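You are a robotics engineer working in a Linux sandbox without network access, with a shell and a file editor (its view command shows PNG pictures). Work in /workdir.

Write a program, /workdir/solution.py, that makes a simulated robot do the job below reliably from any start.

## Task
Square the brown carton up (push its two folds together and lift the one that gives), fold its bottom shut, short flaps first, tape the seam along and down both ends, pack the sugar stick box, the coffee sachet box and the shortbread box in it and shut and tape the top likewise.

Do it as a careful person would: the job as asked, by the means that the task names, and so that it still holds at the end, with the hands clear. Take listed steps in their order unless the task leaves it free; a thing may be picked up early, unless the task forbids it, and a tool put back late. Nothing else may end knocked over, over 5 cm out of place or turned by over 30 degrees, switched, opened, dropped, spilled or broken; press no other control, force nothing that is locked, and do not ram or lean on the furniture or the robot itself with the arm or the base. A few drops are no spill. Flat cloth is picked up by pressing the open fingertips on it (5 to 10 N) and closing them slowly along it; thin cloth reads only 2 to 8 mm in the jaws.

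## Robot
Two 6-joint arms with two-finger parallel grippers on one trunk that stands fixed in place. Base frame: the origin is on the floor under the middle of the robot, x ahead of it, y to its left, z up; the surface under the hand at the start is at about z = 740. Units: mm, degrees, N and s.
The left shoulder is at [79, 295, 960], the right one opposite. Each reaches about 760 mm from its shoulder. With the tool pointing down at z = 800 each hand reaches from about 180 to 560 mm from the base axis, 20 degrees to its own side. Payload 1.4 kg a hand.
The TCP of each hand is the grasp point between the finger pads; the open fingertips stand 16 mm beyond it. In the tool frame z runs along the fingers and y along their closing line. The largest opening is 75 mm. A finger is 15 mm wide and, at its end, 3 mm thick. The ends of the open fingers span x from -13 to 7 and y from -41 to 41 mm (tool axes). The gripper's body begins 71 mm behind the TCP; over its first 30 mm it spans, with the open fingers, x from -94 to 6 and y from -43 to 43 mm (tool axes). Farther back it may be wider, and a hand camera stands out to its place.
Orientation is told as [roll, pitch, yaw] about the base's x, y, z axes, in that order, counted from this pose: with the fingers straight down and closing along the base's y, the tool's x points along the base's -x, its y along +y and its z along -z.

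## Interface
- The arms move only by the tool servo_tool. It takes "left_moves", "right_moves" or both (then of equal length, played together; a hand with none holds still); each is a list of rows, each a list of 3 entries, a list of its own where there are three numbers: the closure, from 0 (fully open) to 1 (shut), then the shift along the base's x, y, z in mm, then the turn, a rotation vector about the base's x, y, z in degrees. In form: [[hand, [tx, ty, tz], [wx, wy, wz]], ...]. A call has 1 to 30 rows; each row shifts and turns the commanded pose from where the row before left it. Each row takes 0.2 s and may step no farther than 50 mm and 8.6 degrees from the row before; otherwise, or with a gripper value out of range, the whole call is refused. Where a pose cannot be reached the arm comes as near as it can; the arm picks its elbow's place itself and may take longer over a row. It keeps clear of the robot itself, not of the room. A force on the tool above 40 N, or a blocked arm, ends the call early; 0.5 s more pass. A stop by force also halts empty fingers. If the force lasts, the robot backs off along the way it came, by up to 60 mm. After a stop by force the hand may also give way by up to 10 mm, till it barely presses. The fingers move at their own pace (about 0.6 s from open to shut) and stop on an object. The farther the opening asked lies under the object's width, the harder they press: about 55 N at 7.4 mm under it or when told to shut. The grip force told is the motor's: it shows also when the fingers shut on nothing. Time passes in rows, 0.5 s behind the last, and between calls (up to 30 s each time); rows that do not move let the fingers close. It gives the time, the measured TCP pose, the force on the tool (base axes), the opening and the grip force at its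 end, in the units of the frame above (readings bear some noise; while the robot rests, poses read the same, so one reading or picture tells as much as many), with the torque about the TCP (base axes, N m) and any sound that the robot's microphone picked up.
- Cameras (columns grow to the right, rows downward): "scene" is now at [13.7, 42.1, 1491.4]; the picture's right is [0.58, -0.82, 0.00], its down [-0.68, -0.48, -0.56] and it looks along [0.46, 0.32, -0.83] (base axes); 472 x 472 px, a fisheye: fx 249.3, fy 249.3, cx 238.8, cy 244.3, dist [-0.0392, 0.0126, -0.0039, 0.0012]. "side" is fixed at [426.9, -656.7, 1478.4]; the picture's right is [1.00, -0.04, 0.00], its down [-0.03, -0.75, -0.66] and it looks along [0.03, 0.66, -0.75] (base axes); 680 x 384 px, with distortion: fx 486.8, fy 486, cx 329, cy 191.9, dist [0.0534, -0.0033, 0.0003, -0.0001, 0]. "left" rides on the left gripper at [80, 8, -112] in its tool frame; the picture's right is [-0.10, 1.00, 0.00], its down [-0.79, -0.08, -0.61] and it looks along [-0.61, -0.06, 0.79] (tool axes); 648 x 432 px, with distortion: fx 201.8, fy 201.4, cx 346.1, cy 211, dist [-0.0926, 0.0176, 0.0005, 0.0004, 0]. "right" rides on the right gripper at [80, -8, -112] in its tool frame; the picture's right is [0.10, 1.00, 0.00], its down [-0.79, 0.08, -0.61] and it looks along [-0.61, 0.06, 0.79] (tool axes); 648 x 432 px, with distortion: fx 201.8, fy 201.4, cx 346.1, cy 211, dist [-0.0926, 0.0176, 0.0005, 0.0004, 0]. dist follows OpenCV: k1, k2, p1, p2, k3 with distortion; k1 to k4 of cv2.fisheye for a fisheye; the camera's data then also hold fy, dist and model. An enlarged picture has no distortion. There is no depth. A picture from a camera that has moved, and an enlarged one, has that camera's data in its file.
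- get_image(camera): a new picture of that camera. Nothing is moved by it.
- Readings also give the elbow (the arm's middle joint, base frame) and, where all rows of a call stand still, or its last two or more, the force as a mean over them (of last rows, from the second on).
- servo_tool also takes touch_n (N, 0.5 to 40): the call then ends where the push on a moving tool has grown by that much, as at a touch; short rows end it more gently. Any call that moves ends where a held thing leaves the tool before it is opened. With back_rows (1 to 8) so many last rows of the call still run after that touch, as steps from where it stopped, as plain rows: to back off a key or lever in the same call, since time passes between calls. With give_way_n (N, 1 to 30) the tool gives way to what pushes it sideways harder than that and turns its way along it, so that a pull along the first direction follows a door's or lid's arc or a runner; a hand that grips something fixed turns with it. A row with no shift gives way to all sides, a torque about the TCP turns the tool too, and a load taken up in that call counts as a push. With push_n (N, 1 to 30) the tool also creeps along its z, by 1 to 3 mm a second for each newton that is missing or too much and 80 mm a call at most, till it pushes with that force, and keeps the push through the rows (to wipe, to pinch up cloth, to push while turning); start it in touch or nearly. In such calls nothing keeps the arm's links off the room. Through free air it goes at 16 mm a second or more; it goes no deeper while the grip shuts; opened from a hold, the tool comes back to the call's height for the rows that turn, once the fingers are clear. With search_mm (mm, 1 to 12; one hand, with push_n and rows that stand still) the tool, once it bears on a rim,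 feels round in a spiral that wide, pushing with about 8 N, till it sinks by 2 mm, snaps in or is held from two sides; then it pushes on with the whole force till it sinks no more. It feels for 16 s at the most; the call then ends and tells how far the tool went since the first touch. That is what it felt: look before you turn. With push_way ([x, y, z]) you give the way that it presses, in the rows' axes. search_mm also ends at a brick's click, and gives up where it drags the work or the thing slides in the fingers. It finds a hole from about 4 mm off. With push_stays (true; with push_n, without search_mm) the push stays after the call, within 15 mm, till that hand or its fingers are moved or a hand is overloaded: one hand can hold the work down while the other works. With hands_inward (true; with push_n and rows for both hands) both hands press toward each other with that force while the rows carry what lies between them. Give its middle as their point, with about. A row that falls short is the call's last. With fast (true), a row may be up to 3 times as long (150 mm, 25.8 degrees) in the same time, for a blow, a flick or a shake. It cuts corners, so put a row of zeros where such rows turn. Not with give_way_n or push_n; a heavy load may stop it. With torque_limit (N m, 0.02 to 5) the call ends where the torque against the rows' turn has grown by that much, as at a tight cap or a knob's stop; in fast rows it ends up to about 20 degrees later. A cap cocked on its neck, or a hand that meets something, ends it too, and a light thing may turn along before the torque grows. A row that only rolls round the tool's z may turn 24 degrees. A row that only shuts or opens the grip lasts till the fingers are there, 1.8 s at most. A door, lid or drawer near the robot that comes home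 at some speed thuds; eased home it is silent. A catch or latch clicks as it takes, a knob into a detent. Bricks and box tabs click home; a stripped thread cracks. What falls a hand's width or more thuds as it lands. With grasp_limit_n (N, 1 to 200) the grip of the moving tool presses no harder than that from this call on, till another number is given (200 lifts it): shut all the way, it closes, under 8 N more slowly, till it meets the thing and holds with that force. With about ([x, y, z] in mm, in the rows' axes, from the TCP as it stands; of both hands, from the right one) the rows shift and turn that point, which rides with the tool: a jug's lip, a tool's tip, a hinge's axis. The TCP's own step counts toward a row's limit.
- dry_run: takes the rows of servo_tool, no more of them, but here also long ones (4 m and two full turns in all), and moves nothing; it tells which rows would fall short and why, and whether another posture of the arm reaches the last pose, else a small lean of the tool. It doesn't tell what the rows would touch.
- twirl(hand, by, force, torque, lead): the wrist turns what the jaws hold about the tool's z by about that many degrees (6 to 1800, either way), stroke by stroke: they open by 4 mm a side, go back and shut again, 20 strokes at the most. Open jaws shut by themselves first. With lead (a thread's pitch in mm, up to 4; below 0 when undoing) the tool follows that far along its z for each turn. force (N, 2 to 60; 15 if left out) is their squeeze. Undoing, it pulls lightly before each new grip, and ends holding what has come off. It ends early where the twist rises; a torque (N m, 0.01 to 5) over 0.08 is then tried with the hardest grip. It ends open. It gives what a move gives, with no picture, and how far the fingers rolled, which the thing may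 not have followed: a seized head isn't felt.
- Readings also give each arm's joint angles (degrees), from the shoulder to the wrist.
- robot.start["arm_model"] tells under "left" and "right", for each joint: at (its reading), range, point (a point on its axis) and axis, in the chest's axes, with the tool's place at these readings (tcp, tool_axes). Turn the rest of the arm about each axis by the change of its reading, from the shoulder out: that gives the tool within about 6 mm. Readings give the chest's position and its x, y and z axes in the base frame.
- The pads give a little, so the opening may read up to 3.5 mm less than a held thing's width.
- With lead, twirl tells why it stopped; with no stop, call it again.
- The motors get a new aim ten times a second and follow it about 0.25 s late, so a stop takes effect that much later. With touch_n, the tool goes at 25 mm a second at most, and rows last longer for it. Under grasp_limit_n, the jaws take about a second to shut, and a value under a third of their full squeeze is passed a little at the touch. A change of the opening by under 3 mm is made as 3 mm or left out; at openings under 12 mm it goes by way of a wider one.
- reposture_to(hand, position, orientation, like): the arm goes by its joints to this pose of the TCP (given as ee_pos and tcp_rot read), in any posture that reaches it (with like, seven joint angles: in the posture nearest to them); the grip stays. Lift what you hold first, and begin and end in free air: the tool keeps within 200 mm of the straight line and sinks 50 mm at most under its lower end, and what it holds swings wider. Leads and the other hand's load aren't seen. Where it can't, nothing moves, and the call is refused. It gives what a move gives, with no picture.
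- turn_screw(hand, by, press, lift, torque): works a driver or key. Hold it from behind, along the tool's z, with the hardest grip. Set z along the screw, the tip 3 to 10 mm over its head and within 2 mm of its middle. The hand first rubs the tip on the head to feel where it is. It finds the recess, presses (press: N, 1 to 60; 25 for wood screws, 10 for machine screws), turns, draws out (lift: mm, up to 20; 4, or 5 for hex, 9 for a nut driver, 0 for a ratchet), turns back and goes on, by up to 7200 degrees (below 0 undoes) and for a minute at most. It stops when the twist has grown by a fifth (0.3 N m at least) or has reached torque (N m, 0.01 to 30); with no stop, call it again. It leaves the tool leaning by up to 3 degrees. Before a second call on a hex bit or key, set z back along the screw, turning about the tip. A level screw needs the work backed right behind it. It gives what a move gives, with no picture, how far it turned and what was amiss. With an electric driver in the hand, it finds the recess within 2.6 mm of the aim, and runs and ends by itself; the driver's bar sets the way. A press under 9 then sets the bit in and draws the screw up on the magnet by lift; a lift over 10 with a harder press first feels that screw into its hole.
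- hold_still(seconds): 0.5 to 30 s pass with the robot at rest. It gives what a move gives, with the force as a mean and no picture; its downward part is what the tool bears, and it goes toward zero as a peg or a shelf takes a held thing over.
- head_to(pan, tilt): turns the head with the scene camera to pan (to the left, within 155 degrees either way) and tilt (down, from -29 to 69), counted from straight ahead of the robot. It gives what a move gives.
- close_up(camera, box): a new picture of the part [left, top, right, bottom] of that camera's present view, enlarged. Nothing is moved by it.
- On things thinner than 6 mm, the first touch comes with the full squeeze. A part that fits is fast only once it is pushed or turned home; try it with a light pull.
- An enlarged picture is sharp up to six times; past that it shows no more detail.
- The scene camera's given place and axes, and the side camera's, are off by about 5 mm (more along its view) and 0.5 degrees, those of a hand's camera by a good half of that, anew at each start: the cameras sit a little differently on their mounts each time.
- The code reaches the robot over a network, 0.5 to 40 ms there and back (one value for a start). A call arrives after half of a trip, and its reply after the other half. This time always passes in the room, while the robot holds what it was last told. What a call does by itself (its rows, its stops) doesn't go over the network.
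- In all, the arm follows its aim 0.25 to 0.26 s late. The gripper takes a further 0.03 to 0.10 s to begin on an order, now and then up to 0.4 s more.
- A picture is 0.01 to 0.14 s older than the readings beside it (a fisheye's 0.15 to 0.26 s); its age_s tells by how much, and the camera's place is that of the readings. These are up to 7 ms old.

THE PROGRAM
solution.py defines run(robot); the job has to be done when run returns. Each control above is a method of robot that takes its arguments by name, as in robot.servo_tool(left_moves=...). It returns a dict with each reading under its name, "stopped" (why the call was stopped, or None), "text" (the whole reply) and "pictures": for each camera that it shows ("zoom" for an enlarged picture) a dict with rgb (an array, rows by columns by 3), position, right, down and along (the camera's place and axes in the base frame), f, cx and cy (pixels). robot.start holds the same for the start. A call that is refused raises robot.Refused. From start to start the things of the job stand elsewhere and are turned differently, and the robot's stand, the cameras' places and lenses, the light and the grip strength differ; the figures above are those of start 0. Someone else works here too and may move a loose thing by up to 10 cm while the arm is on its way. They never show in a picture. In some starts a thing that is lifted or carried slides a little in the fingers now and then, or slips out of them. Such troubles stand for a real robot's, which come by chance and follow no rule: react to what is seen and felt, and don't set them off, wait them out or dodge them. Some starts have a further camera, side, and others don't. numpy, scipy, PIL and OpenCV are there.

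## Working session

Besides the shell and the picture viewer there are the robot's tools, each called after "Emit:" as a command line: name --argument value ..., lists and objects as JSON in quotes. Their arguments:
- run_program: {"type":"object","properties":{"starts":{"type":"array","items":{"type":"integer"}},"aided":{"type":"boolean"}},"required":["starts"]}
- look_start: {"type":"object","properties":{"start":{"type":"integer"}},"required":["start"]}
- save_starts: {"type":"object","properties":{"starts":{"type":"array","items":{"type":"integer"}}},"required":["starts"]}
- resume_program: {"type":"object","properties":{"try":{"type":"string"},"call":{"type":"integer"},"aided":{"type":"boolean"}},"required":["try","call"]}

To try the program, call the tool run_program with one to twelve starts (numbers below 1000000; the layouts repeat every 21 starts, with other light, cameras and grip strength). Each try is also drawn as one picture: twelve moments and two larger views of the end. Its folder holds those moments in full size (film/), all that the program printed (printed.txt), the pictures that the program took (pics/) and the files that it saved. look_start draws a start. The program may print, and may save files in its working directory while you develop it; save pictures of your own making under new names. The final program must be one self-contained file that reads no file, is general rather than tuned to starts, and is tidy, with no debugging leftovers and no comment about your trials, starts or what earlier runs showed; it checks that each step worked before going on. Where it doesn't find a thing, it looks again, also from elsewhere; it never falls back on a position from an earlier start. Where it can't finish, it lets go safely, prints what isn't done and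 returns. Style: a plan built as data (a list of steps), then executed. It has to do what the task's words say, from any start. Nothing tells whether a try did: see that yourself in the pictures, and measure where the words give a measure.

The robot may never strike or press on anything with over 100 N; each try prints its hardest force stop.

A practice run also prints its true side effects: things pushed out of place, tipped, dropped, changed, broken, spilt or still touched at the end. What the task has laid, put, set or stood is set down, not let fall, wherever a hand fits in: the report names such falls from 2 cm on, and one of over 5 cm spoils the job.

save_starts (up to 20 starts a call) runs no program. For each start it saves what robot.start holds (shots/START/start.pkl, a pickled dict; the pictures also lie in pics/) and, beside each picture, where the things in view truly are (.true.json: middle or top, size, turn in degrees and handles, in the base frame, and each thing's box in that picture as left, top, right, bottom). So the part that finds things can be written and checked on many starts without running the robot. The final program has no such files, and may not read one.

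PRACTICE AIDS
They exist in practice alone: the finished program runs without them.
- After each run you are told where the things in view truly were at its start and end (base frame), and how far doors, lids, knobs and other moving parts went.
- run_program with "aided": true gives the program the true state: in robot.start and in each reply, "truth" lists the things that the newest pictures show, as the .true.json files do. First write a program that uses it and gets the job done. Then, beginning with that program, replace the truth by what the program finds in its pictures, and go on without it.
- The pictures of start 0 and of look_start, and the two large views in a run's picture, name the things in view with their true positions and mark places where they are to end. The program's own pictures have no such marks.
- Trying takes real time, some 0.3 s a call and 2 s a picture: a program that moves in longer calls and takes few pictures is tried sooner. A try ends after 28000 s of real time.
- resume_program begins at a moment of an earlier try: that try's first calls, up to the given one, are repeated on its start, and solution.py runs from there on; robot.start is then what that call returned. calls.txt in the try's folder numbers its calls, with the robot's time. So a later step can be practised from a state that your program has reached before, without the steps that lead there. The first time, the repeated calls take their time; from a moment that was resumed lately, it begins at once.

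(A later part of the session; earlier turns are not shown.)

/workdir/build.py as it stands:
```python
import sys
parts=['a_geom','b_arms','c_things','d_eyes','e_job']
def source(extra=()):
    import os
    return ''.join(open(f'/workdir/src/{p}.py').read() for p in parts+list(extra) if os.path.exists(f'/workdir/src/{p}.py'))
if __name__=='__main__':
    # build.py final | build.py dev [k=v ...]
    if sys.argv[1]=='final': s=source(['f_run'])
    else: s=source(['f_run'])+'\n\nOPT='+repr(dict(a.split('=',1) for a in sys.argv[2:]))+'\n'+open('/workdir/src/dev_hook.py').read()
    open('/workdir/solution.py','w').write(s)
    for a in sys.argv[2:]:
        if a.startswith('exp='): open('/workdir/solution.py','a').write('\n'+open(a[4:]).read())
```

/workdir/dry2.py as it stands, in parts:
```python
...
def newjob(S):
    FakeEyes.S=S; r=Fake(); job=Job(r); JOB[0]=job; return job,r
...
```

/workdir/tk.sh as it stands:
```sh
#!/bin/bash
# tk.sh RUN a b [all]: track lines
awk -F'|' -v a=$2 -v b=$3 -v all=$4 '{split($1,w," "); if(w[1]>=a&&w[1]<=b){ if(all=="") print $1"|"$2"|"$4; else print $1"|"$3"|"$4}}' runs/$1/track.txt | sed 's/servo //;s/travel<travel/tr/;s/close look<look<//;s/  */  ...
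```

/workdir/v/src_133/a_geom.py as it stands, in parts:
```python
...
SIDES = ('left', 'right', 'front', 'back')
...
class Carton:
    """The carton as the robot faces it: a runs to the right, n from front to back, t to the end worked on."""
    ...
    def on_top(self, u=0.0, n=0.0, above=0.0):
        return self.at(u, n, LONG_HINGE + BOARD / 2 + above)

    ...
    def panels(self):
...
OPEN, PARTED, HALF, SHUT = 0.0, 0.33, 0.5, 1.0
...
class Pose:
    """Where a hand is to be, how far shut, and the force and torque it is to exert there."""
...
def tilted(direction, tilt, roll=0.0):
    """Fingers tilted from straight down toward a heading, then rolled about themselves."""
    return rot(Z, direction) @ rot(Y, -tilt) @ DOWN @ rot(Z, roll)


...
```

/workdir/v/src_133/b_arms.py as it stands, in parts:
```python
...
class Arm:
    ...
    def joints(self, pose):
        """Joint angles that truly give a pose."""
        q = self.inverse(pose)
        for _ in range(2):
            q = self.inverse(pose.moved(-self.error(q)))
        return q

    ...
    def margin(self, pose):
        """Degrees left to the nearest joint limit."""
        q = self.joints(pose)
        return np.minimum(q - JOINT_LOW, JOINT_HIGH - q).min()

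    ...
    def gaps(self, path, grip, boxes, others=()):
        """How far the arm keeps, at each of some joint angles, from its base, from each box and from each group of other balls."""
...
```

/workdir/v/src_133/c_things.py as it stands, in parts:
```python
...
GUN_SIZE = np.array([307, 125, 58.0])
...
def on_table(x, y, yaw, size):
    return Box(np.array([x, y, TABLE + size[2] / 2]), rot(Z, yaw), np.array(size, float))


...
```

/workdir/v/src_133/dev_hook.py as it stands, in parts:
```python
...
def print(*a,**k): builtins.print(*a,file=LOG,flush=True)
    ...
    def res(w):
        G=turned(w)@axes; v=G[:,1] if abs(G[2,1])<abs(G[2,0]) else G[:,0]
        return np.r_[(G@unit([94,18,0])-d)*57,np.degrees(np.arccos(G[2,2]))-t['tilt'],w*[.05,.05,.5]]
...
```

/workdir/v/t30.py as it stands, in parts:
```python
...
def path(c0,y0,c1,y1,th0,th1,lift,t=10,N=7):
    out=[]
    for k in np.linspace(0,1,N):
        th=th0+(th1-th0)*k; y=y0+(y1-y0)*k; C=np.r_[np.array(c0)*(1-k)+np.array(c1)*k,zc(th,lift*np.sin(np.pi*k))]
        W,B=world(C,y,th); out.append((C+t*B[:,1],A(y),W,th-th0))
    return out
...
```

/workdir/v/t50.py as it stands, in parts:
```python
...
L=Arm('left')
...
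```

```bash
cd /workdir; grep -A3 "tape the bottom" runs/134_start23/log.txt | cut -c1-200; ./tk.sh 134_start23 322 356 | cut -c1-150; grep -h "tape the [bt]" runs/13[034]*/log.txt | sed 's/.*tape the//;s/l90.*b90//' | cut -c1-90
```

```text
13 #350 t=697 tape the bottom: (451,-98) yaw -32 l90 r90 f90 b90  rrrrrrrrrrrrrrrrrr
14 #356 t=719 lay the tape gun beside the bottom: (451,-98) yaw -32 l90 r90 f90 b90   snap
   tint [19. 19. 19. 19. 18. 18. 18. 18. 18. 18. 18. 19. 18. 19. 18. 19. 19. 19. 19. 19. 19. 19. 19. 16. 16. 16. 15. 16.]
15 #358 t=719 see that the bottom is taped: (451,-98) yaw -32 l90 r90 f90 b90  
322 draw<tape_seam | (443,-92) yaw -35 l90 r90 f90 b90 | l[368,-40,943]50 r[632,-210,1061]22 heard: rip
323 draw<tape_seam | (443,-92) yaw -35 l90 r90 f90 b90 | l[368,-40,943]50 r[633,-215,1039]22 heard: rip
324 draw<tape_seam | (443,-92) yaw -35 l90 r90 f90 b90 | l[368,-40,943]50 r[633,-215,1061]22 heard: rip
325 draw<tape_seam | (443,-92) yaw -35 l90 r90 f90 b90 | l[368,-40,943]50 r[624,-211,1081]22
326 tape_seam | (444,-92) yaw -35 l90 r90 f90 b90 | l[368,-40,943]50 r[583,-179,1125]22 heard: rip, rip
327 draw<bring_roller<tape_seam | (444,-92) yaw -35 l90 r90 f90 b90 | l[368,-40,943]50 r[494,-134,1136]22
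328 draw<bring_roller<tape_seam | (444,-92) yaw -35 l90 r90 f90 b90 | l[368,-40,943]50 r[499,-131,1145]22
329 draw<bring_roller<tape_seam | (444,-92) yaw -35 l90 r90 f90 b90 | l[368,-40,943]50 r[499,-131,1145]22
330 draw<bring_roller<tape_seam | (444,-92) yaw -35 l90 r90 f90 b90 | l[368,-40,943]50 r[500,-129,1140]22
331 draw<tape_seam | (444,-92) yaw -35 l90 r90 f90 b90 | l[368,-40,943]50 r[504,-130,1127]22
332 draw<tape_seam | (444,-92) yaw -35 l90 r90 f90 b90 | l[368,-40,943]50 r[506,-132,1127]22
333 draw<tape_seam | (444,-92) yaw -35 l90 r90 f90 b90 | l[368,-40,943]50 r[489,-123,1126]22 heard: rip
334 draw<tape_seam | (444,-92) yaw -35 l90 r90 f90 b90 | l[368,-40,943]50 r[448,-96,1125]22 heard: rip, rip
335 tape_seam | (442,-94) yaw -35 l90 r90 f90 b90 | l[448,0,937]0 r[448,-96,1125]22
336 carton | (442,-94) yaw -35 l90 r90 f90 b90 | l[448,0,937]0 r[448,-96,1125]22
337 draw<tape_seam | (442,-95) yaw -35 l90 r90 f90 b90 | l[448,0,937]0 r[350,-32,1111]22 heard: rip, rip, rip, rip
338 draw<tape_seam | (442,-95) yaw -35 l90 r90 f90 b90 | l[448,0,937]0 r[333,-22,1108]22 heard: rip
339 draw<tape_seam | (442,-95) yaw -35 l90 r90 f90 b90 | l[448,0,937]0 r[255,27,1089]22 heard: rip, rip, rip
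340 draw<tape_seam | (442,-95) yaw -35 l90 r90 f90 b90 | l[448,0,937]0 r[232,45,1076]22
341 draw<bring_roller<tape_seam | (442,-95) yaw -35 l90 r90 f90 b90 | l[448,0,937]0 r[206,63,1071]22
342 draw<bring_roller<tape_seam | (442,-95) yaw -35 l90 r90 f90 b90 | l[448,0,937]0 r[203,63,1072]22
343 draw<bring_roller<tape_seam | (442,-95) yaw -35 l90 r90 f90 b90 | l[448,0,937]0 r[198,65,1037]22
344 draw<tape_seam | (442,-95) yaw -35 l90 r90 f90 b90 | l[448,1,936]0 r[213,52,1034]22
345 draw<tape_seam | (447,-96) yaw -33 l90 r90 f90 b90 | l[450,-1,937]0 r[223,52,1016]22 heard: rip
346 draw<tape_seam | (450,-97) yaw -32 l90 r90 f90 b90 | l[452,-2,937]0 r[225,48,994]22
347 tape_seam | (451,-97) yaw -32 l90 r90 f90 b90 | l[452,-2,937]0 r[267,25,1036]22
348 draw<tape_seam | (451,-97) yaw -32 l90 r90 f90 b90 | l[452,-2,937]0 r[246,35,1025]22
349 tape_seam | (451,-98) yaw -32 l90 r90 f90 b90 | l[445,86,974]0 r[245,35,1025]22
350 tr<park | (451,-98) yaw -32 l90 r90 f90 b90 | l[262,520,979]75 r[245,35,1025]22
351 tr<rest_gun | (451,-98) yaw -32 l90 r90 f90 b90 | l[262,520,979]75 r[454,-231,1244]22 heard: snap
352 tr<rest_gun | (451,-98) yaw -32 l90 r90 f90 b90 | l[262,520,979]75 r[452,-478,878]22
353 tr<rest_gun | (451,-98) yaw -32 l90 r90 f90 b90? | l[262,520,979]75 r[441,-473,857]22
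354 rest_gun | (451,-98) yaw -32 l90 r90 f90 b90? | l[262,520,979]75 r[447,-475,775]22
355 leave_gun<rest_gun | (451,-98) yaw -32 l90 r90 f90 b90? | l[262,520,979]75 r[443,-470,846]60
356 tr<park | (451,-98) yaw -32 l90 r90 f90 b90? | l[261,520,979]75 r[260,-522,978]75
 bottom: (441,-100) yaw -37   rrrrrrrrrrrrrrrrrrrr snap
 top: (444,-88) yaw -36   rrrrrrrrrrrrrrrrrrr snapr snap
 bottom: (446,-90) yaw -33   rrrrrrrrrrrrrrrrrrrr snap
 top, lay the tape gun beside the top, see that the top is taped, put the tape gun back.
 top, lay the tape gun beside the top, see that the top is taped, put the tape gun back.
 bottom: (440,-88) yaw -36   rrrrrrrrrrrrrrrrr
 top: (433,-88) yaw -37   rrrrrrrrrrrrrrrrrrr snapr snap
 bottom: (442,-94) yaw -36   rrrrrrrrrrrrrrrrrr snap
 top: (446,-83) yaw -36   rrrrrrrrrrrrrrrrrrr snapr snap
 bottom: the tape does not take | 323 (449,-90) yaw -39 
 bottom: the tape does not take.
 bottom: (458,-94) yaw -36   rrrrrrrrrrrrrrr
 bottom: (460,-94) yaw -36   rrrrrrrrrrrrrrrrr snap
 bottom: (460,-94) yaw -36   rrrrrrrrrrr snaprr snap
 bottom: (460,-94) yaw -36   rrrrrrrrrrrr snapr
 top, lay the tape gun beside the top, see that the top is taped, put the tape gun back.
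 bottom: (445,-87) yaw -34   rrrrrrrrrrrrrrrrrrr snap
 top: (440,-84) yaw -36 l91 r90 f90 b90  rrrrrrrrrrrrrrrrrrrr snapr snap
 top, lay the tape gun beside the top, see that the top is taped, put the tape gun back.
 bottom: (442,-92) yaw -35   rrrrrrrrrrrrrrrrrr snap
 top: (440,-86) yaw -36   rr snapr snaprrrrrrrrrrrrrrrrr snapr snap
 bottom: (437,-100) yaw -36   rrrrrrrrrrrrrrrrrrr snap
 top: (438,-87) yaw -36   rrrrrrrrrrrrrrrrrrrr snapr snap
 bottom: (445,-89) yaw -35   rrrrrrrrrrrrrrrrrr snap
 top, lay the tape gun beside the top, see that the top is taped, put the tape gun back.
 bottom: (439,-94) yaw -35   rrrrrrrrrrrrrrrrrrrr snap
 top: (436,-90) yaw -37   rrrrrrrrrrrrrrrrrrrr snapr snap
 bottom: (439,-92) yaw -34   rrrrrrrrrrrrrrrrrr snap
 top: (440,-85) yaw -35   rrrrrrrrrrrrrrrrrr snapr snap
 bottom: (451,-98) yaw -32   rrrrrrrrrrrrrrrrrr
 top: (441,-86) yaw -36   rrrrrrrrrrrrrrrrr snapr snap
 bottom: (438,-91) yaw -36   rrrrrrrrrrrrrrrrrrrr snap
 top: (437,-88) yaw -36   rrrrrrrrrrrrrrrrrrrr snapr snap
 bottom: (439,-88) yaw -36   rrrrrrrrrrrrrrrrrrr snap
 top: (443,-82) yaw -35   rrrrrrrrrrrrrrrrrrrr snapr snap
 bottom: (440,-94) yaw -34   rrrrrrrrrrrrrrrrrr snap
 top: (442,-84) yaw -35   rrrrrrrrrrrrrrrrrrrr snapr snap
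 bottom: (441,-94) yaw -34   rrrrrrrrrrrrrrrrrrrrrr snap
 top: (436,-87) yaw -36   rrrrrrrrrrrrrrrrrrrr snapr snap
```

```bash
cd /workdir; ls runs/134_start21/film | tr '\n' ' '; python3 -c "
import cv2,glob
for f in sorted(glob.glob('runs/134_start21/film/*'))[-3:]: print(f,cv2.imread(f).shape)
print(cv2.imread('runs/134_start21/film.png').shape)"
```

```text
00_0s.png 01_40s.png 02_81s.png 03_123s.png 04_178s.png 05_278s.png 06_397s.png 07_559s.png 08_781s.png 09_928s.png 10_1087s.png 11_1208s.png runs/134_start21/film/09_928s.png (400, 640, 3)
runs/134_start21/film/10_1087s.png (400, 640, 3)
runs/134_start21/film/11_1208s.png (400, 640, 3)
(1000, 1280, 3)
```

View /workdir/runs/134_start23/film.png

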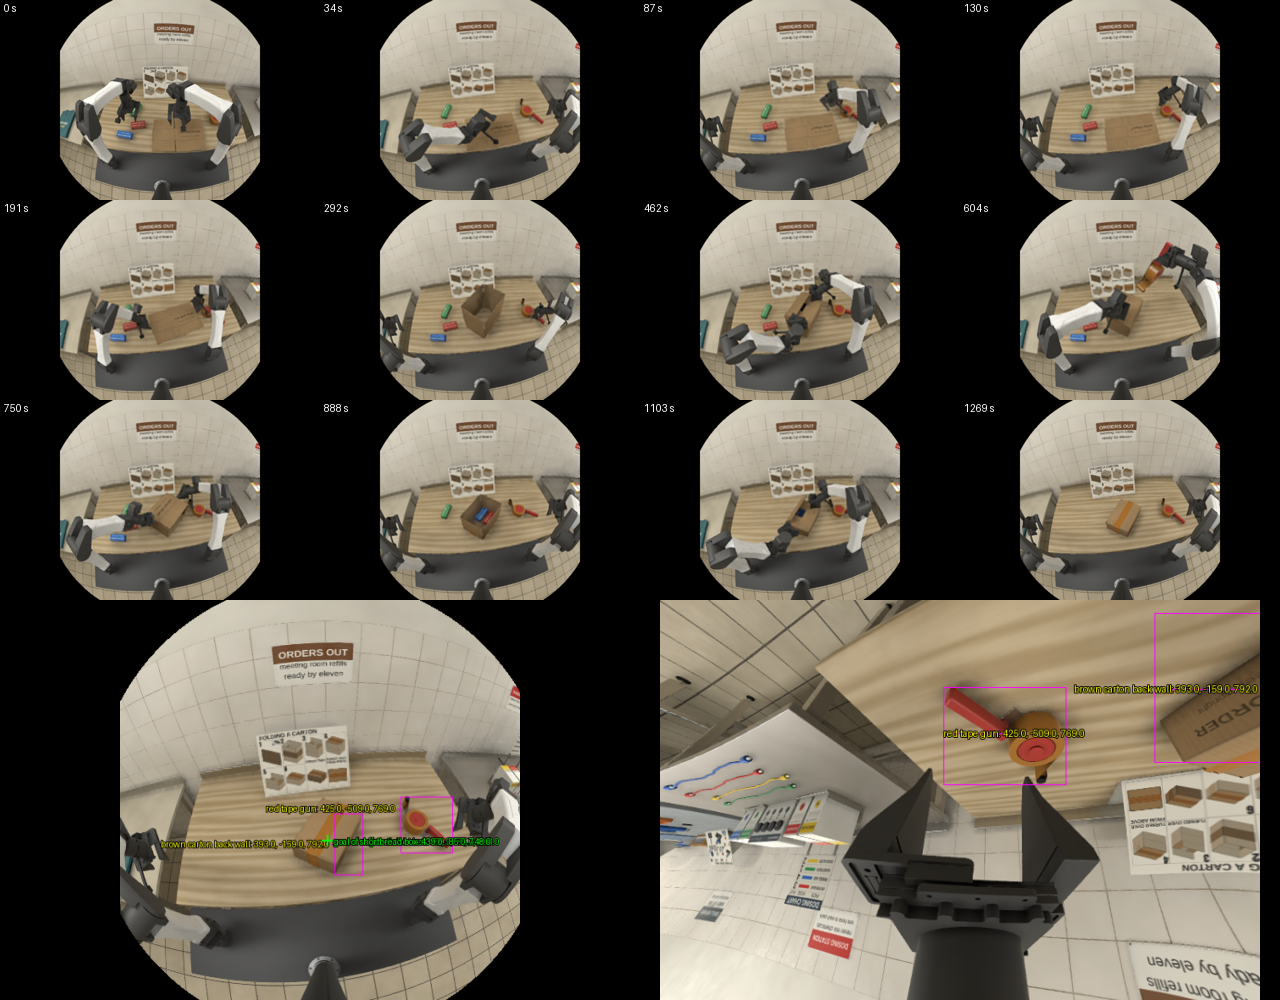

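```bash
cd /workdir/v; cat > t4.py <<'E'
import sys; sys.path.insert(0,'/workdir')
from dry2 import *
job,r=newjob(1); arm=job.right; c=replace(Carton(440,-86,-35),flaps=dict.fromkeys(SIDES,90.)); gun=on_table(455,-422,55,GUN_SIZE)
obs=c.panels()+[gun,on_table(730,-150,0,(150,500,210))]
CAM=np.array([80,-8,-112.]); AX=np.array([[.1,1,0],[-.79,.08,-.61],[-.61,.06,.79]]).T
W=np.array([c.on_top(123,n,t) for n in(-60,0,60) for t in(-5,-50)]); res=[]
for u,n,h,hd,tl,ro in product((130,170,210,250),(-60,-110,-160,-210),(30,70,110),(60,90,120,150),(0,20,40,60),range(-180,180,30)):
    P=Pose(c.on_top(u,n,h),tilted(c.yaw+hd,tl,ro),OPEN); cam=P.p+P.R@CAM; L=(W-cam)@(P.R@AX); px=L[:,:2]/L[:,2:]
    if (L[:,2]<50).any() or abs(px[:,0]).max()>1.1 or px[:,1].min()<-.8 or px[:,1].max()>-.05: continue
    d=cam-W.mean(0); s=(d@c.a)/np.linalg.norm(d)**3*202**2
    if s<.1 or arm.margin(P)<18: continue
    g=arm.gaps([arm.joints(P)],OPEN,obs).min()
    if g>30: res.append((round(s,2),u,n,h,hd,tl,ro,round(arm.margin(P)),round(g),round(np.degrees(np.arccos(d@c.a/np.linalg.norm(d)))),P.p.round(),arm.joints(P).round()))
for x in sorted(res,key=lambda x:-x[0])[:8]+sorted(res,key=lambda x:x[9])[:6]: print(*x)
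E
python3 t4.py
```

```text
0.35 210 -60 30 90 60 0 38 34 65 [ 578. -256.  960.] [ -7.  31.  83.  26.  40. -43.]
0.34 210 -60 70 90 60 -30 39 66 58 [ 578. -256. 1000.] [ -6.  25.  85.  30.  41. -72.]
0.34 250 -60 70 90 60 -30 37 54 51 [ 610. -279. 1000.] [ -8.  34.  71.  38.  39. -75.]
0.33 170 -60 70 90 60 -60 19 41 61 [ 545. -233. 1000.] [ -3.  14. 104.  20.  43. -99.]
0.3 170 -60 70 90 60 -30 41 45 66 [ 545. -233. 1000.] [ -3.  17.  96.  24.  43. -69.]
0.29 210 -60 70 90 40 -30 26 59 60 [ 578. -256. 1000.] [ -1.  36.  57.  61.  58. -78.]
0.29 250 -60 110 90 60 -30 29 92 53 [ 610. -279. 1040.] [ -8.  35.  60.  47.  39. -75.]
0.28 210 -60 110 90 60 -30 39 99 60 [ 578. -256. 1040.] [ -6.  25.  76.  39.  41. -72.]
0.34 250 -60 70 90 60 -30 37 54 51 [ 610. -279. 1000.] [ -8.  34.  71.  38.  39. -75.]
0.29 250 -60 110 90 60 -30 29 92 53 [ 610. -279. 1040.] [ -8.  35.  60.  47.  39. -75.]
0.23 250 -110 70 90 60 -30 34 64 56 [ 582. -320. 1000.] [-14.  31.  75.  43.  36. -83.]
0.34 210 -60 70 90 60 -30 39 66 58 [ 578. -256. 1000.] [ -6.  25.  85.  30.  41. -72.]
0.2 250 -110 110 90 60 -30 34 100 58 [ 582. -320. 1040.] [-14.  31.  65.  52.  36. -83.]
0.29 210 -60 70 90 40 -30 26 59 60 [ 578. -256. 1000.] [ -1.  36.  57.  61.  58. -78.]
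```

```bash
cd /workdir; wc -l src/*.py; cat src/e_job.py | head -420
```

```text
   288 src/a_geom.py
   307 src/b_arms.py
    46 src/c_things.py
   370 src/d_eyes.py
   187 src/dev_hook.py
   950 src/e_job.py
    19 src/f_run.py
  2167 total


# ---------------------------------------------------------------- the job

def close_to(pose, other, distance=10.0, angle=5.0):
    return np.linalg.norm(pose.p - other.p) < distance and np.linalg.norm(turn_between(pose.R, other.R)) < angle


def wedge(carton, pitch, lean):
    """Fingers coming down from over the carton's left end, closing across it."""
    return rot(carton.a, pitch) @ rot(carton.n, -lean) @ pointing(-Z, -carton.a)


def on_left_flap(carton, angle, force=0.0, gap=0.0):
    radius, pitch, lean, swing = lookup(angle, [(30, 69, 16, 38, 16), (60, 65, 14, 38, 12), (90, 62, 8, 35, 5), (120, 64, 2, 30, 0), (150, 70, 0, 26, 0)])
    return pressing(carton.flap('left'), angle, radius, 0 * Z, rot(Z, swing) @ wedge(carton, pitch, lean), force, gap, 0.75)


def on_right_flap(carton, angle, force=0.0, gap=0.0):
    direction, tilt, roll = lookup(angle, [(10, 78, 26, -62), (98, 100, 18, -75)])
    return pressing(carton.flap('right'), angle, 62, 46 * carton.n, tilted(carton.yaw + direction, tilt, roll), force, gap)


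def on_front_flap(carton, angle, force=0.0, gap=0.0):
    return pressing(carton.flap('front'), angle, np.interp(angle, (30, 90), (66, 58)), 60 * carton.a, tilted(carton.yaw + 115, 42), force, gap)


def on_back_flap(carton, angle, force=0.0, gap=0.0):
    """Parted jaws, the farther finger on the back flap and the nearer one over the front flap."""
    flap, spot = carton.flap('back'), np.array([0, 26, 14.0])
    point = flap.hinge - 75 * carton.a + 61 * flap.along(angle) + (4 + gap) * flap.outward(angle)
    return placed(point, wedge(carton, -8, 44), spot, PARTED).pushing(-flap.outward(angle) * force * 72 / 61, spot)


def over_both_flaps(carton, pitch=0.0):
    return placed(carton.on_top(-75, 0, 6), wedge(carton, pitch, 42), grip=PARTED)


def by_long_flap(carton, side, angle=0.0):
    return pinching(carton.flap(side), angle, -103 * carton.a, 68 * carton.a, 65)


def by_handle(carton, angle=0.0, side='back'):
    """The grasp on a long flap by which the open carton is held and carried."""
    return pinching(carton.flap(side), angle, -30 * carton.a, 50 * carton.a, 68)


def by_right_flap(carton, angle=0.0):
    return pinching(carton.flap('right'), angle, 0 * Z, 35 * carton.n)


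def box_grasp(box, way, lean):
    """Jaws across a box, the fingers leaning along it, one way or the other."""
    along = way * box.axes[:, 0]
    R = rot(np.cross(Z, along), -lean) @ pointing(-Z, -along)
    return Pose(box.centre + (box.size[2] / 2 - 8) * Z - 8 * along, R, OPEN)


def dragging(arm, point, force=0 * Z):
    """One fingertip of the parted jaws on top of a thing, the arm stretched as need be."""
    R, spot = tilted(heading(point - arm.base), 25, -55 * arm.sign), TIP + [0, 17 * arm.sign, 0]
    pose = arm.eased(placed(point, R, spot, 0.6), spot, 10)
    return arm.firmly(pose, force, spot, 72) if force.any() else pose


def towing(box, way, direction):
    """Where a fingertip tows a box by one end, and where its middle gets. It swings round gently, as a pull across the box would tip it."""
    axis, arm = heading(way * box.axes[:, 0]), box.size[0] / 2 - 38
    swing = np.clip(wrapped(direction - axis), -45, 45)
    point = box.centre + box.axes @ [way * arm, -way * swing / 5, box.size[2] / 2]
    for _ in range(11):
        yield point, point - arm * toward(axis)
        swing = np.clip(wrapped(direction - axis), -45, 45)
        point, axis = point + 20 * toward(axis + swing), axis + swing / 4


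# where the carton stands to be folded, taped and packed, and where it lies to be stood up
FOLDING_PLACE, TAPING_PLACE, PACKING_PLACE = Carton(440, -80, -42), Carton(440, -80, -35), Carton(426, -62, -42)
LYING_PLACE = Carton(466, -77, -50, 90)
# how far the roller lies across the seam from where the joints tell, by the gun's lean
WRIST_GIVE = [(-22, -8), (12, 0), (35, 3), (54, 9)]
FACING = -8
# joint angles, like those of the job, at which each hand's camera is shown the things on the table
POSTURES = {
    'left': [(45, 55, 52, 62, 90, 40), (20, 40, 80, 40, 85, -15), (15, 30, 100, 25, 50, 5), (35, 25, 105, 15, 70, 70),
             (60, 15, 130, -30, 110, 90), (55, 20, 105, 35, 110, 40), (40, 20, 115, 10, 105, 10), (45, 25, 105, 15, 105, -45),
             (40, 5, 145, -25, 110, -5), (65, -5, 160, -25, 130, -65), (35, -10, 135, 15, 105, 15), (30, 0, 145, -15, 90, 25)],
    'right': [(-35, 40, 85, 60, 70, 80), (5, 20, 110, 25, 95, -30), (20, 25, 100, 40, 100, 0), (30, 30, 100, 0, 75, -20),
              (85, 5, 145, -40, 150, 65), (30, 40, 75, 55, 60, -100), (25, 30, 100, 45, 40, -95), (20, 35, 90, 40, 50, -55),
              (0, 40, 70, 65, 100, -65), (-20, 35, 80, 60, 60, -55), (-25, 45, 80, 30, 40, -45), (-35, 40, 85, 30, 45, -105)]}
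BRACE = 0.85
PACKING_LEAN = 22
LEANS = (PACKING_LEAN, 30, 42, 6)
# where each box goes: across the carton, how far the hand leans off the wall, and on which other box
PACKING = {'sugar stick box': (37, 8, None), 'coffee sachet box': (-33, -7, None), 'shortbread box': (-30, -4, 'coffee sachet box')}


class Job:
    def __init__(self, robot):
        self.body = Body(robot)
        self.left, self.right = self.body.arms
        self.go, self.move = self.body.go, self.body.move
        self.eyes = Eyes(self.body)
        self.room = self.carton = self.gun = self.gun_home = self.gun_hold = self.gun_in_hand = self.box_in_hand = None
        self.goods, self.packed, self.strokes = {}, {}, 0
        self.offset = self.trim = 0 * Z

    # ------------------------------------------------------------ looking and getting there

    def obstacles(self):
        things = [self.gun, *self.goods.values(), *(self.room.fixtures if self.room else [])]
        return [box for box in things if box is not None] + (self.carton.panels() if self.carton else [])

    def travel(self, arm, goal):
        self.body.travel(arm, goal, self.obstacles())

    def park(self, *arms):
        for arm in arms or self.body.arms:
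            goal = Pose(np.array([260, -520.0 * arm.sign, 980]), tilted(-25 * arm.sign, 25), OPEN)
            if not close_to(arm.pose, goal):
                self.travel(arm, goal)

    def gripping(self, arm):
        return arm.aim.grip == SHUT and self.body.opening(arm) > 1.2

    def idle(self, arm):
        return not arm.pose.wrench.any() and not self.gripping(arm)

    def search(self, what, see, known):
        """What a look finds. Failing that, look all over the table and from elsewhere, idle hands out of the way."""
        thing = see(not known)
        for pan in (FACING, FACING + 25, FACING - 25):
            if thing is not None:
                return thing
            for arm in filter(self.idle, self.body.arms):
                self.park(arm)
            self.eyes.face(pan)
            thing = see(True)
            if pan != FACING:
                self.eyes.face(FACING)
        if thing is None:
            raise Trouble(f'the {what} is not to be seen')
        return thing

    def see_carton(self):
        self.carton = self.search('carton', partial(self.eyes.carton, self.carton), self.carton)
        return self.carton

    def see_gun(self):
        self.gun = self.search('tape gun', partial(self.eyes.gun, self.gun), self.gun)
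        return self.gun

    def see_goods(self):
        guesses = {name: self.goods.get(name) for name in GOODS if name not in self.packed}
        self.goods = self.search(' or '.join(guesses), partial(self.eyes.goods, guesses, self.carton), all(guesses.values()))
        return self.goods

    def see_things(self):
        return np.array([thing.centre for thing in (self.see_carton(), *self.see_goods().values(), self.see_gun())])

    def approach(self, see, poses):
        """Bring hands to their poses by a thing, and follow it if it has been moved meanwhile."""
        for _ in range(5):
            thing = see()
            behind = {arm: pose for arm, pose in poses(thing).items() if not close_to(arm.pose, pose, 15, 7)}
            if not behind:
                return thing
            for arm, pose in behind.items():
                self.travel(arm, pose)
        raise Trouble('the thing does not stay in its place')

    def rise(self, arm):
        """Lift a hand that is in or by the carton straight up over its flaps."""
        if self.carton and np.linalg.norm((arm.pose.p - self.carton.centre)[:2]) < 170:
            self.go(arm, arm.eased(arm.pose.shifted(max(0, self.carton.centre[2] + 175 - arm.pose.p[2]) * Z)))

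    def let_go(self):
        """Put down what the hands hold, and take them clear."""
        for arm in self.body.arms[::-1]:
            pose, push = self.body.measured(arm).gripping(arm.aim.grip), arm.pose.wrench[:3]
            if self.body.opening(arm) < 12:
                arm.unload()
            with suppress(Trouble):
                if len(arm.load):
                    self.go(arm, arm.bearing(pose), arm.bearing(arm.eased(pose.shifted(70 * Z))))
                elif self.gripping(arm):
                    self.go(arm, pose, *[pose.gripping(HALF)] * 2, arm.eased(pose.gripping(HALF).backed(70)))
                else:
                    self.go(arm, pose, arm.eased(pose.shifted(-70 * unit(push)) if push.any() else pose.backed(70)))
                self.rise(arm)
            if len(arm.load):
                with suppress(Trouble):
                    self.rest_gun() if arm is self.right else self.put_box(*self.box_in_hand)
        for arm in self.body.arms:
            with suppress(Trouble):
                self.park(arm)

    def together(self, stages, **options):
        """Lead both hands through stages, each of which has a pose for either."""
        self.move({arm: [stage[arm] for stage in stages] for arm in self.body.arms}, **options)

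    def settle(self, arm, pose):
        """Correct the aim until the hand has really got to a pose; gives the correction."""
        shift = np.zeros(3)
        for _ in range(3):
            self.go(arm, pose.shifted(shift), step=12)
            error = pose.p - self.body.measured(arm).p
            if np.linalg.norm(error) < 4:
                break
            if np.linalg.norm(error) > 30:
                raise Trouble(f'the {arm.side} hand is held back')
            shift = shift + error
        return shift

    # ------------------------------------------------------------ holding flaps

    def shut_on_flap(self, arm, *path):
        try:
            self.go(arm, *path, grasp_limit_n=200)
        except Slipped:
            self.go(arm, path[-1], step=10)
        if not 1.2 < self.body.opening(arm) < 6:
            raise Trouble(f'the {arm.side} hand has not got the flap (jaws at {self.body.opening(arm)} mm)')

    def take_flap(self, arm, pose):
        self.go(arm, pose.backed(70).gripping(OPEN), pose.gripping(OPEN))
        self.shut_on_flap(arm, pose.gripping(HALF), pose)

    def leave_flap(self, arm, back=80):
        pose = arm.pose.relaxed().gripping(0.55)
        self.go(arm, arm.pose.relaxed(), pose, pose, pose.backed(back))

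    def bend(self, arm, grasp, start, end):
        self.go(arm, *[grasp(angle) for angle in np.linspace(start, end, 6)[1:]], turn=4.5)
        hand = self.body.measured(arm)
        print('   bend', start, end, self.body.opening(arm), (hand.p - arm.pose.p).round(), np.linalg.norm(turn_between(hand.R, arm.pose.R)).round())
        if not 1.2 < self.body.opening(arm) < 7.5:
            raise Trouble('the flap does not bend')

    def crease(self, side, start):
        """Bend the long flap in the left hand so far in, and for so long, that it stays half shut."""
        grasp = partial(by_long_flap, self.carton, side)
        self.bend(self.left, grasp, start, 66)
        self.carton.flaps[side] = 37.0
        self.body.wait(10)
        self.bend(self.left, grasp, 66, 38)
        self.leave_flap(self.left, 75)

    def push_flap(self, arm, touch, start, end, brace=BRACE):
        """Push a flap over as hard as it takes, while the other hand holds the carton against a share of the push."""
        base = self.body.arms[arm is self.left]
        holding, shift, extra = base.pose, 0 * Z, 0.0; trace = []
        rest = self.body.measured(base).p
        self.go(arm, touch(start, 0, 4), step=8)
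        for angle in np.linspace(start, end, round((end - start) / 12) + 1):
            for _ in range(3):
                pose = touch(angle, np.interp(angle - start, (0, 12 + start / 2, 45, 120), (3.5, 8.5, 8.5, 5)) + extra)
                against = holding.pushing(-brace * pose.wrench[:3] * [1, 1, 0], holding.R.T @ (pose.p + pose.R @ TIP - holding.p))
                self.move({arm: [pose.shifted(shift)], base: [against]}, step=10)
                lag = pose.p - self.body.measured(arm).p + self.body.measured(base).p - rest
                push = unit(pose.wrench[:3])
                behind = lag @ push
                if np.linalg.norm(lag - min(behind, 0) * push) > 35:
                    raise Trouble('the flap is stuck')
                extra = np.clip(extra + behind / 6, -2, 5) if angle > start else 0.0
                shift = 0.8 * shift + 0.5 * (lag - behind * push)
                trace.append(round(behind))
                if behind < 8:
                    break
        print('   push', start, end, trace)
        self.go(base, holding)
        return shift

    # ------------------------------------------------------------ steps

    def survey(self):
        self.park()
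        self.eyes.face(FACING)
        self.eyes.learn_wood()
        self.eyes.calibrate()
        self.room = self.eyes.room()
        self.see_things()

    def calibrate_hand(self, side):
        """Learn where a hand truly is from what its camera shows in many postures."""
        body, arm = self.body, getattr(self, side)
        views, hands, before = [], [], self.see_things()
        for posture in np.array(POSTURES[side], float):
            if arm.gaps([posture], OPEN, self.obstacles()).min() > 25:
                self.travel(arm, arm.pose_at(posture, OPEN))
                body.wait(.5)
                views.append(self.eyes.hand_view(arm))
                hands.append(body.read(arm))
        self.park(arm)
        if np.linalg.norm(self.see_things() - before, axis=1).max() > 8:
            raise Trouble('a thing has been moved meanwhile')
        fit = self.eyes.calibrate_hand(arm, views, hands, self.carton, self.goods, self.gun)
        print('   hand', side, len(views), round(fit, 2), arm.offsets, np.linalg.norm([arm.error(q)[:3] for q in arm.postures], axis=1).round())
        body.resync(arm, OPEN)
        if fit < .6:
            raise Trouble(f'the {side} hand sees the things elsewhere than the head does')

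    def best_grasp(self, box, leans, others):
        """The way and lean at which the left hand takes a box best, or None."""
        left, rated = self.left, []
        for way, lean in ((way, lean) for lean in leans for way in (1, -1)):
            pose = box_grasp(box, way, lean)
            reach = min(left.margin(pose.shifted(height * Z)) for height in (0, 70))
            if reach > 6:
                room = left.gaps([left.joints(pose)], OPEN, others).min()
                rated.append((min(reach, 20) + 3 * min(room, 6) - abs(lean - PACKING_LEAN) / 10, room, way, lean))
        return max(rated)[2:] if rated and max(rated)[1] > -6 else None

    def others(self, name):
        return [box for box in self.obstacles() if box is not self.goods[name]]

    def squaring_place(self):
        """The nearest place of the flat carton at which both hands have room to square it up."""
        carton, nearest = self.carton, max(415, self.room.front + 100)
        return replace(carton, x=np.clip(carton.x, nearest, 450),
                       y=np.clip(carton.y, -240, -195), yaw=np.clip(carton.yaw, -80, -76))

    def work_space(self):
        """Boxes that cover the table where the carton is going to be handled, and where goods are to be towed."""
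        carton, boxes = self.carton, []
        for box in self.goods.values():
            if self.best_grasp(box, LEANS, []) is None:
                way = heading(self.left.base - box.centre)
                boxes.append(on_table(*(box.centre + 100 * toward(way))[:2], way, (200, 130, 100)))
        if carton.corner < 60:
            place = self.squaring_place()
            stages = [carton.between(place, k) for k in (0, .5, 1)]
            boxes += [on_table(stage.x, stage.y, stage.yaw, (LENGTH + WIDTH + 20, 290, 100)) for stage in stages]
            boxes.append(on_table(*place.at(-LENGTH)[:2], place.yaw, (90, 110, 100)))
            carton = place.standing_at(place.at(-WIDTH / 2 - 14))
        stages = [carton.between(FOLDING_PLACE, k) for k in (0, .5, 1)]
        return boxes + [on_table(stage.x, stage.y, stage.yaw, (LENGTH + 50, 280, 100)) for stage in stages]

    def well_placed(self, box, others):
        return (min(space.distance(box.points(4)).min() for space in self.work_space()) > 0
                and self.best_grasp(box, [PACKING_LEAN], others) is not None)

    def free_places(self, name):
        """Places for a box where it is out of the way and easy to take, the nearest first."""
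        box, others, places = self.goods[name], self.others(name), []
        for x in np.arange(self.room.front + 50, 600, 25):
            for y in np.arange(100, self.room.left - 50, 25):
                for yaw in (0, -45, -90, 45):
                    place = on_table(x, y, yaw, box.size)
                    roomy = on_table(x, y, yaw, box.size + [30, 75, 0]).points(5)
                    corners = place.points()
                    if (corners[:, 0].min() > self.room.front + 20 and corners[:, 1].max() < self.room.left - 20
                            and all(other.distance(roomy).min() > 0 for other in others)):
                        places.append(place)
        places.sort(key=lambda place: np.linalg.norm(place.centre - box.centre))
        return (place for place in places if self.well_placed(replace(place, size=place.size + [30, 30, 0]), others))

    def take_box(self, name, leans):
        """Lift a box with the left hand, aiming aside if a finger lands on it; gives the lean of the grasp."""
        left = self.left

        def choice(goods):
            way_and_lean = self.best_grasp(goods[name], leans, self.others(name))
            if way_and_lean is None:
                raise Trouble(f'the {name} cannot be taken where it is')
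            return way_and_lean

        def above(height, goods):
            return {left: box_grasp(goods[name], *choice(goods)).shifted(height * Z)}

        self.approach(self.see_goods, partial(above, 75))
        for aside in (0, 10, -10, 20, -20):
            self.go(left, above(45, self.goods)[left], step=10)
            goods = self.approach(self.see_goods, partial(above, 45))
            box, (way, lean) = goods[name], choice(goods)
            pose = box_grasp(box, way, lean).shifted(aside * box.axes[:, 1])
            self.go(left, pose.shifted(45 * Z), pose, step=14)
            if self.body.measured(left).p[2] < pose.p[2] + 12:
                break
        self.go(left, pose.gripping(SHUT), grasp_limit_n=18)
        if abs(self.body.opening(left) + 2 - box.size[1:]).min() > 6:
            self.go(left, pose, pose, pose.shifted(70 * Z))
            raise Trouble(f'the left hand has not got the {name}')
        balls = box.centre + np.outer((-40, 0, 40), box.axes[:, 0])
        left.load = np.c_[(balls - pose.p) @ pose.R, [28] * 3]
        left.weight, left.mass_centre = GOODS_WEIGHT, left.load[1, :3]
        self.box_in_hand = name, self.goods.pop(name), lean
        self.go(left, left.bearing(pose.gripping(SHUT).shifted(70 * Z)), step=15)
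        return lean

    def set_box_down(self, pose, nudge=0 * Z):
        left = self.left
        pose = pose.gripping(SHUT)
        above = left.eased(pose.shifted(45 * Z), spare=16)
        shift = self.settle(left, left.bearing(above))
        self.go(left, *[left.bearing(left.eased(pose.shifted(shift + 10 * Z + way))) for way in (0, nudge)],
                left.eased(pose.shifted(shift * [1, 1, 0] + nudge - 3 * Z)), step=8)
        left.unload()
        pose = left.pose.gripping(1 - (self.body.opening(left) + 13) / JAWS)
        self.go(left, pose, pose, pose, above.gripping(pose.grip), step=12)

    def put_box(self, name, place, lean):
        """Set the box in the left hand down on the table."""
        left, poses = self.left, [box_grasp(place, way, lean) for way in (1, -1)]
        pose = max(poses, key=lambda pose: min(left.margin(pose), left.margin(pose.shifted(70 * Z))))
        self.travel(left, pose.gripping(SHUT).shifted(70 * Z))
        self.set_box_down(pose)
        self.goods[name] = place

    def drag_nearer(self, name):
        """Tow a box that is out of reach toward the left arm by a fingertip on its top."""
        def plan(goods):
            box, others, rated = goods[name], self.others(name), []
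            for arm, way, aside in product(self.body.arms, (1, -1), range(-75, 76, 15)):
                points = []
                for point, middle in towing(box, way, heading(self.left.base - box.centre) + aside):
                    if (min(arm.margin(dragging(arm, point + height * Z)) for height in (0, 50)) < 4
                            or min(other.distance(point + 8 * Z) for other in others) < 40
                            or middle[0] < self.room.front + 70 or middle[1] > self.room.left - 70):
                        break
```

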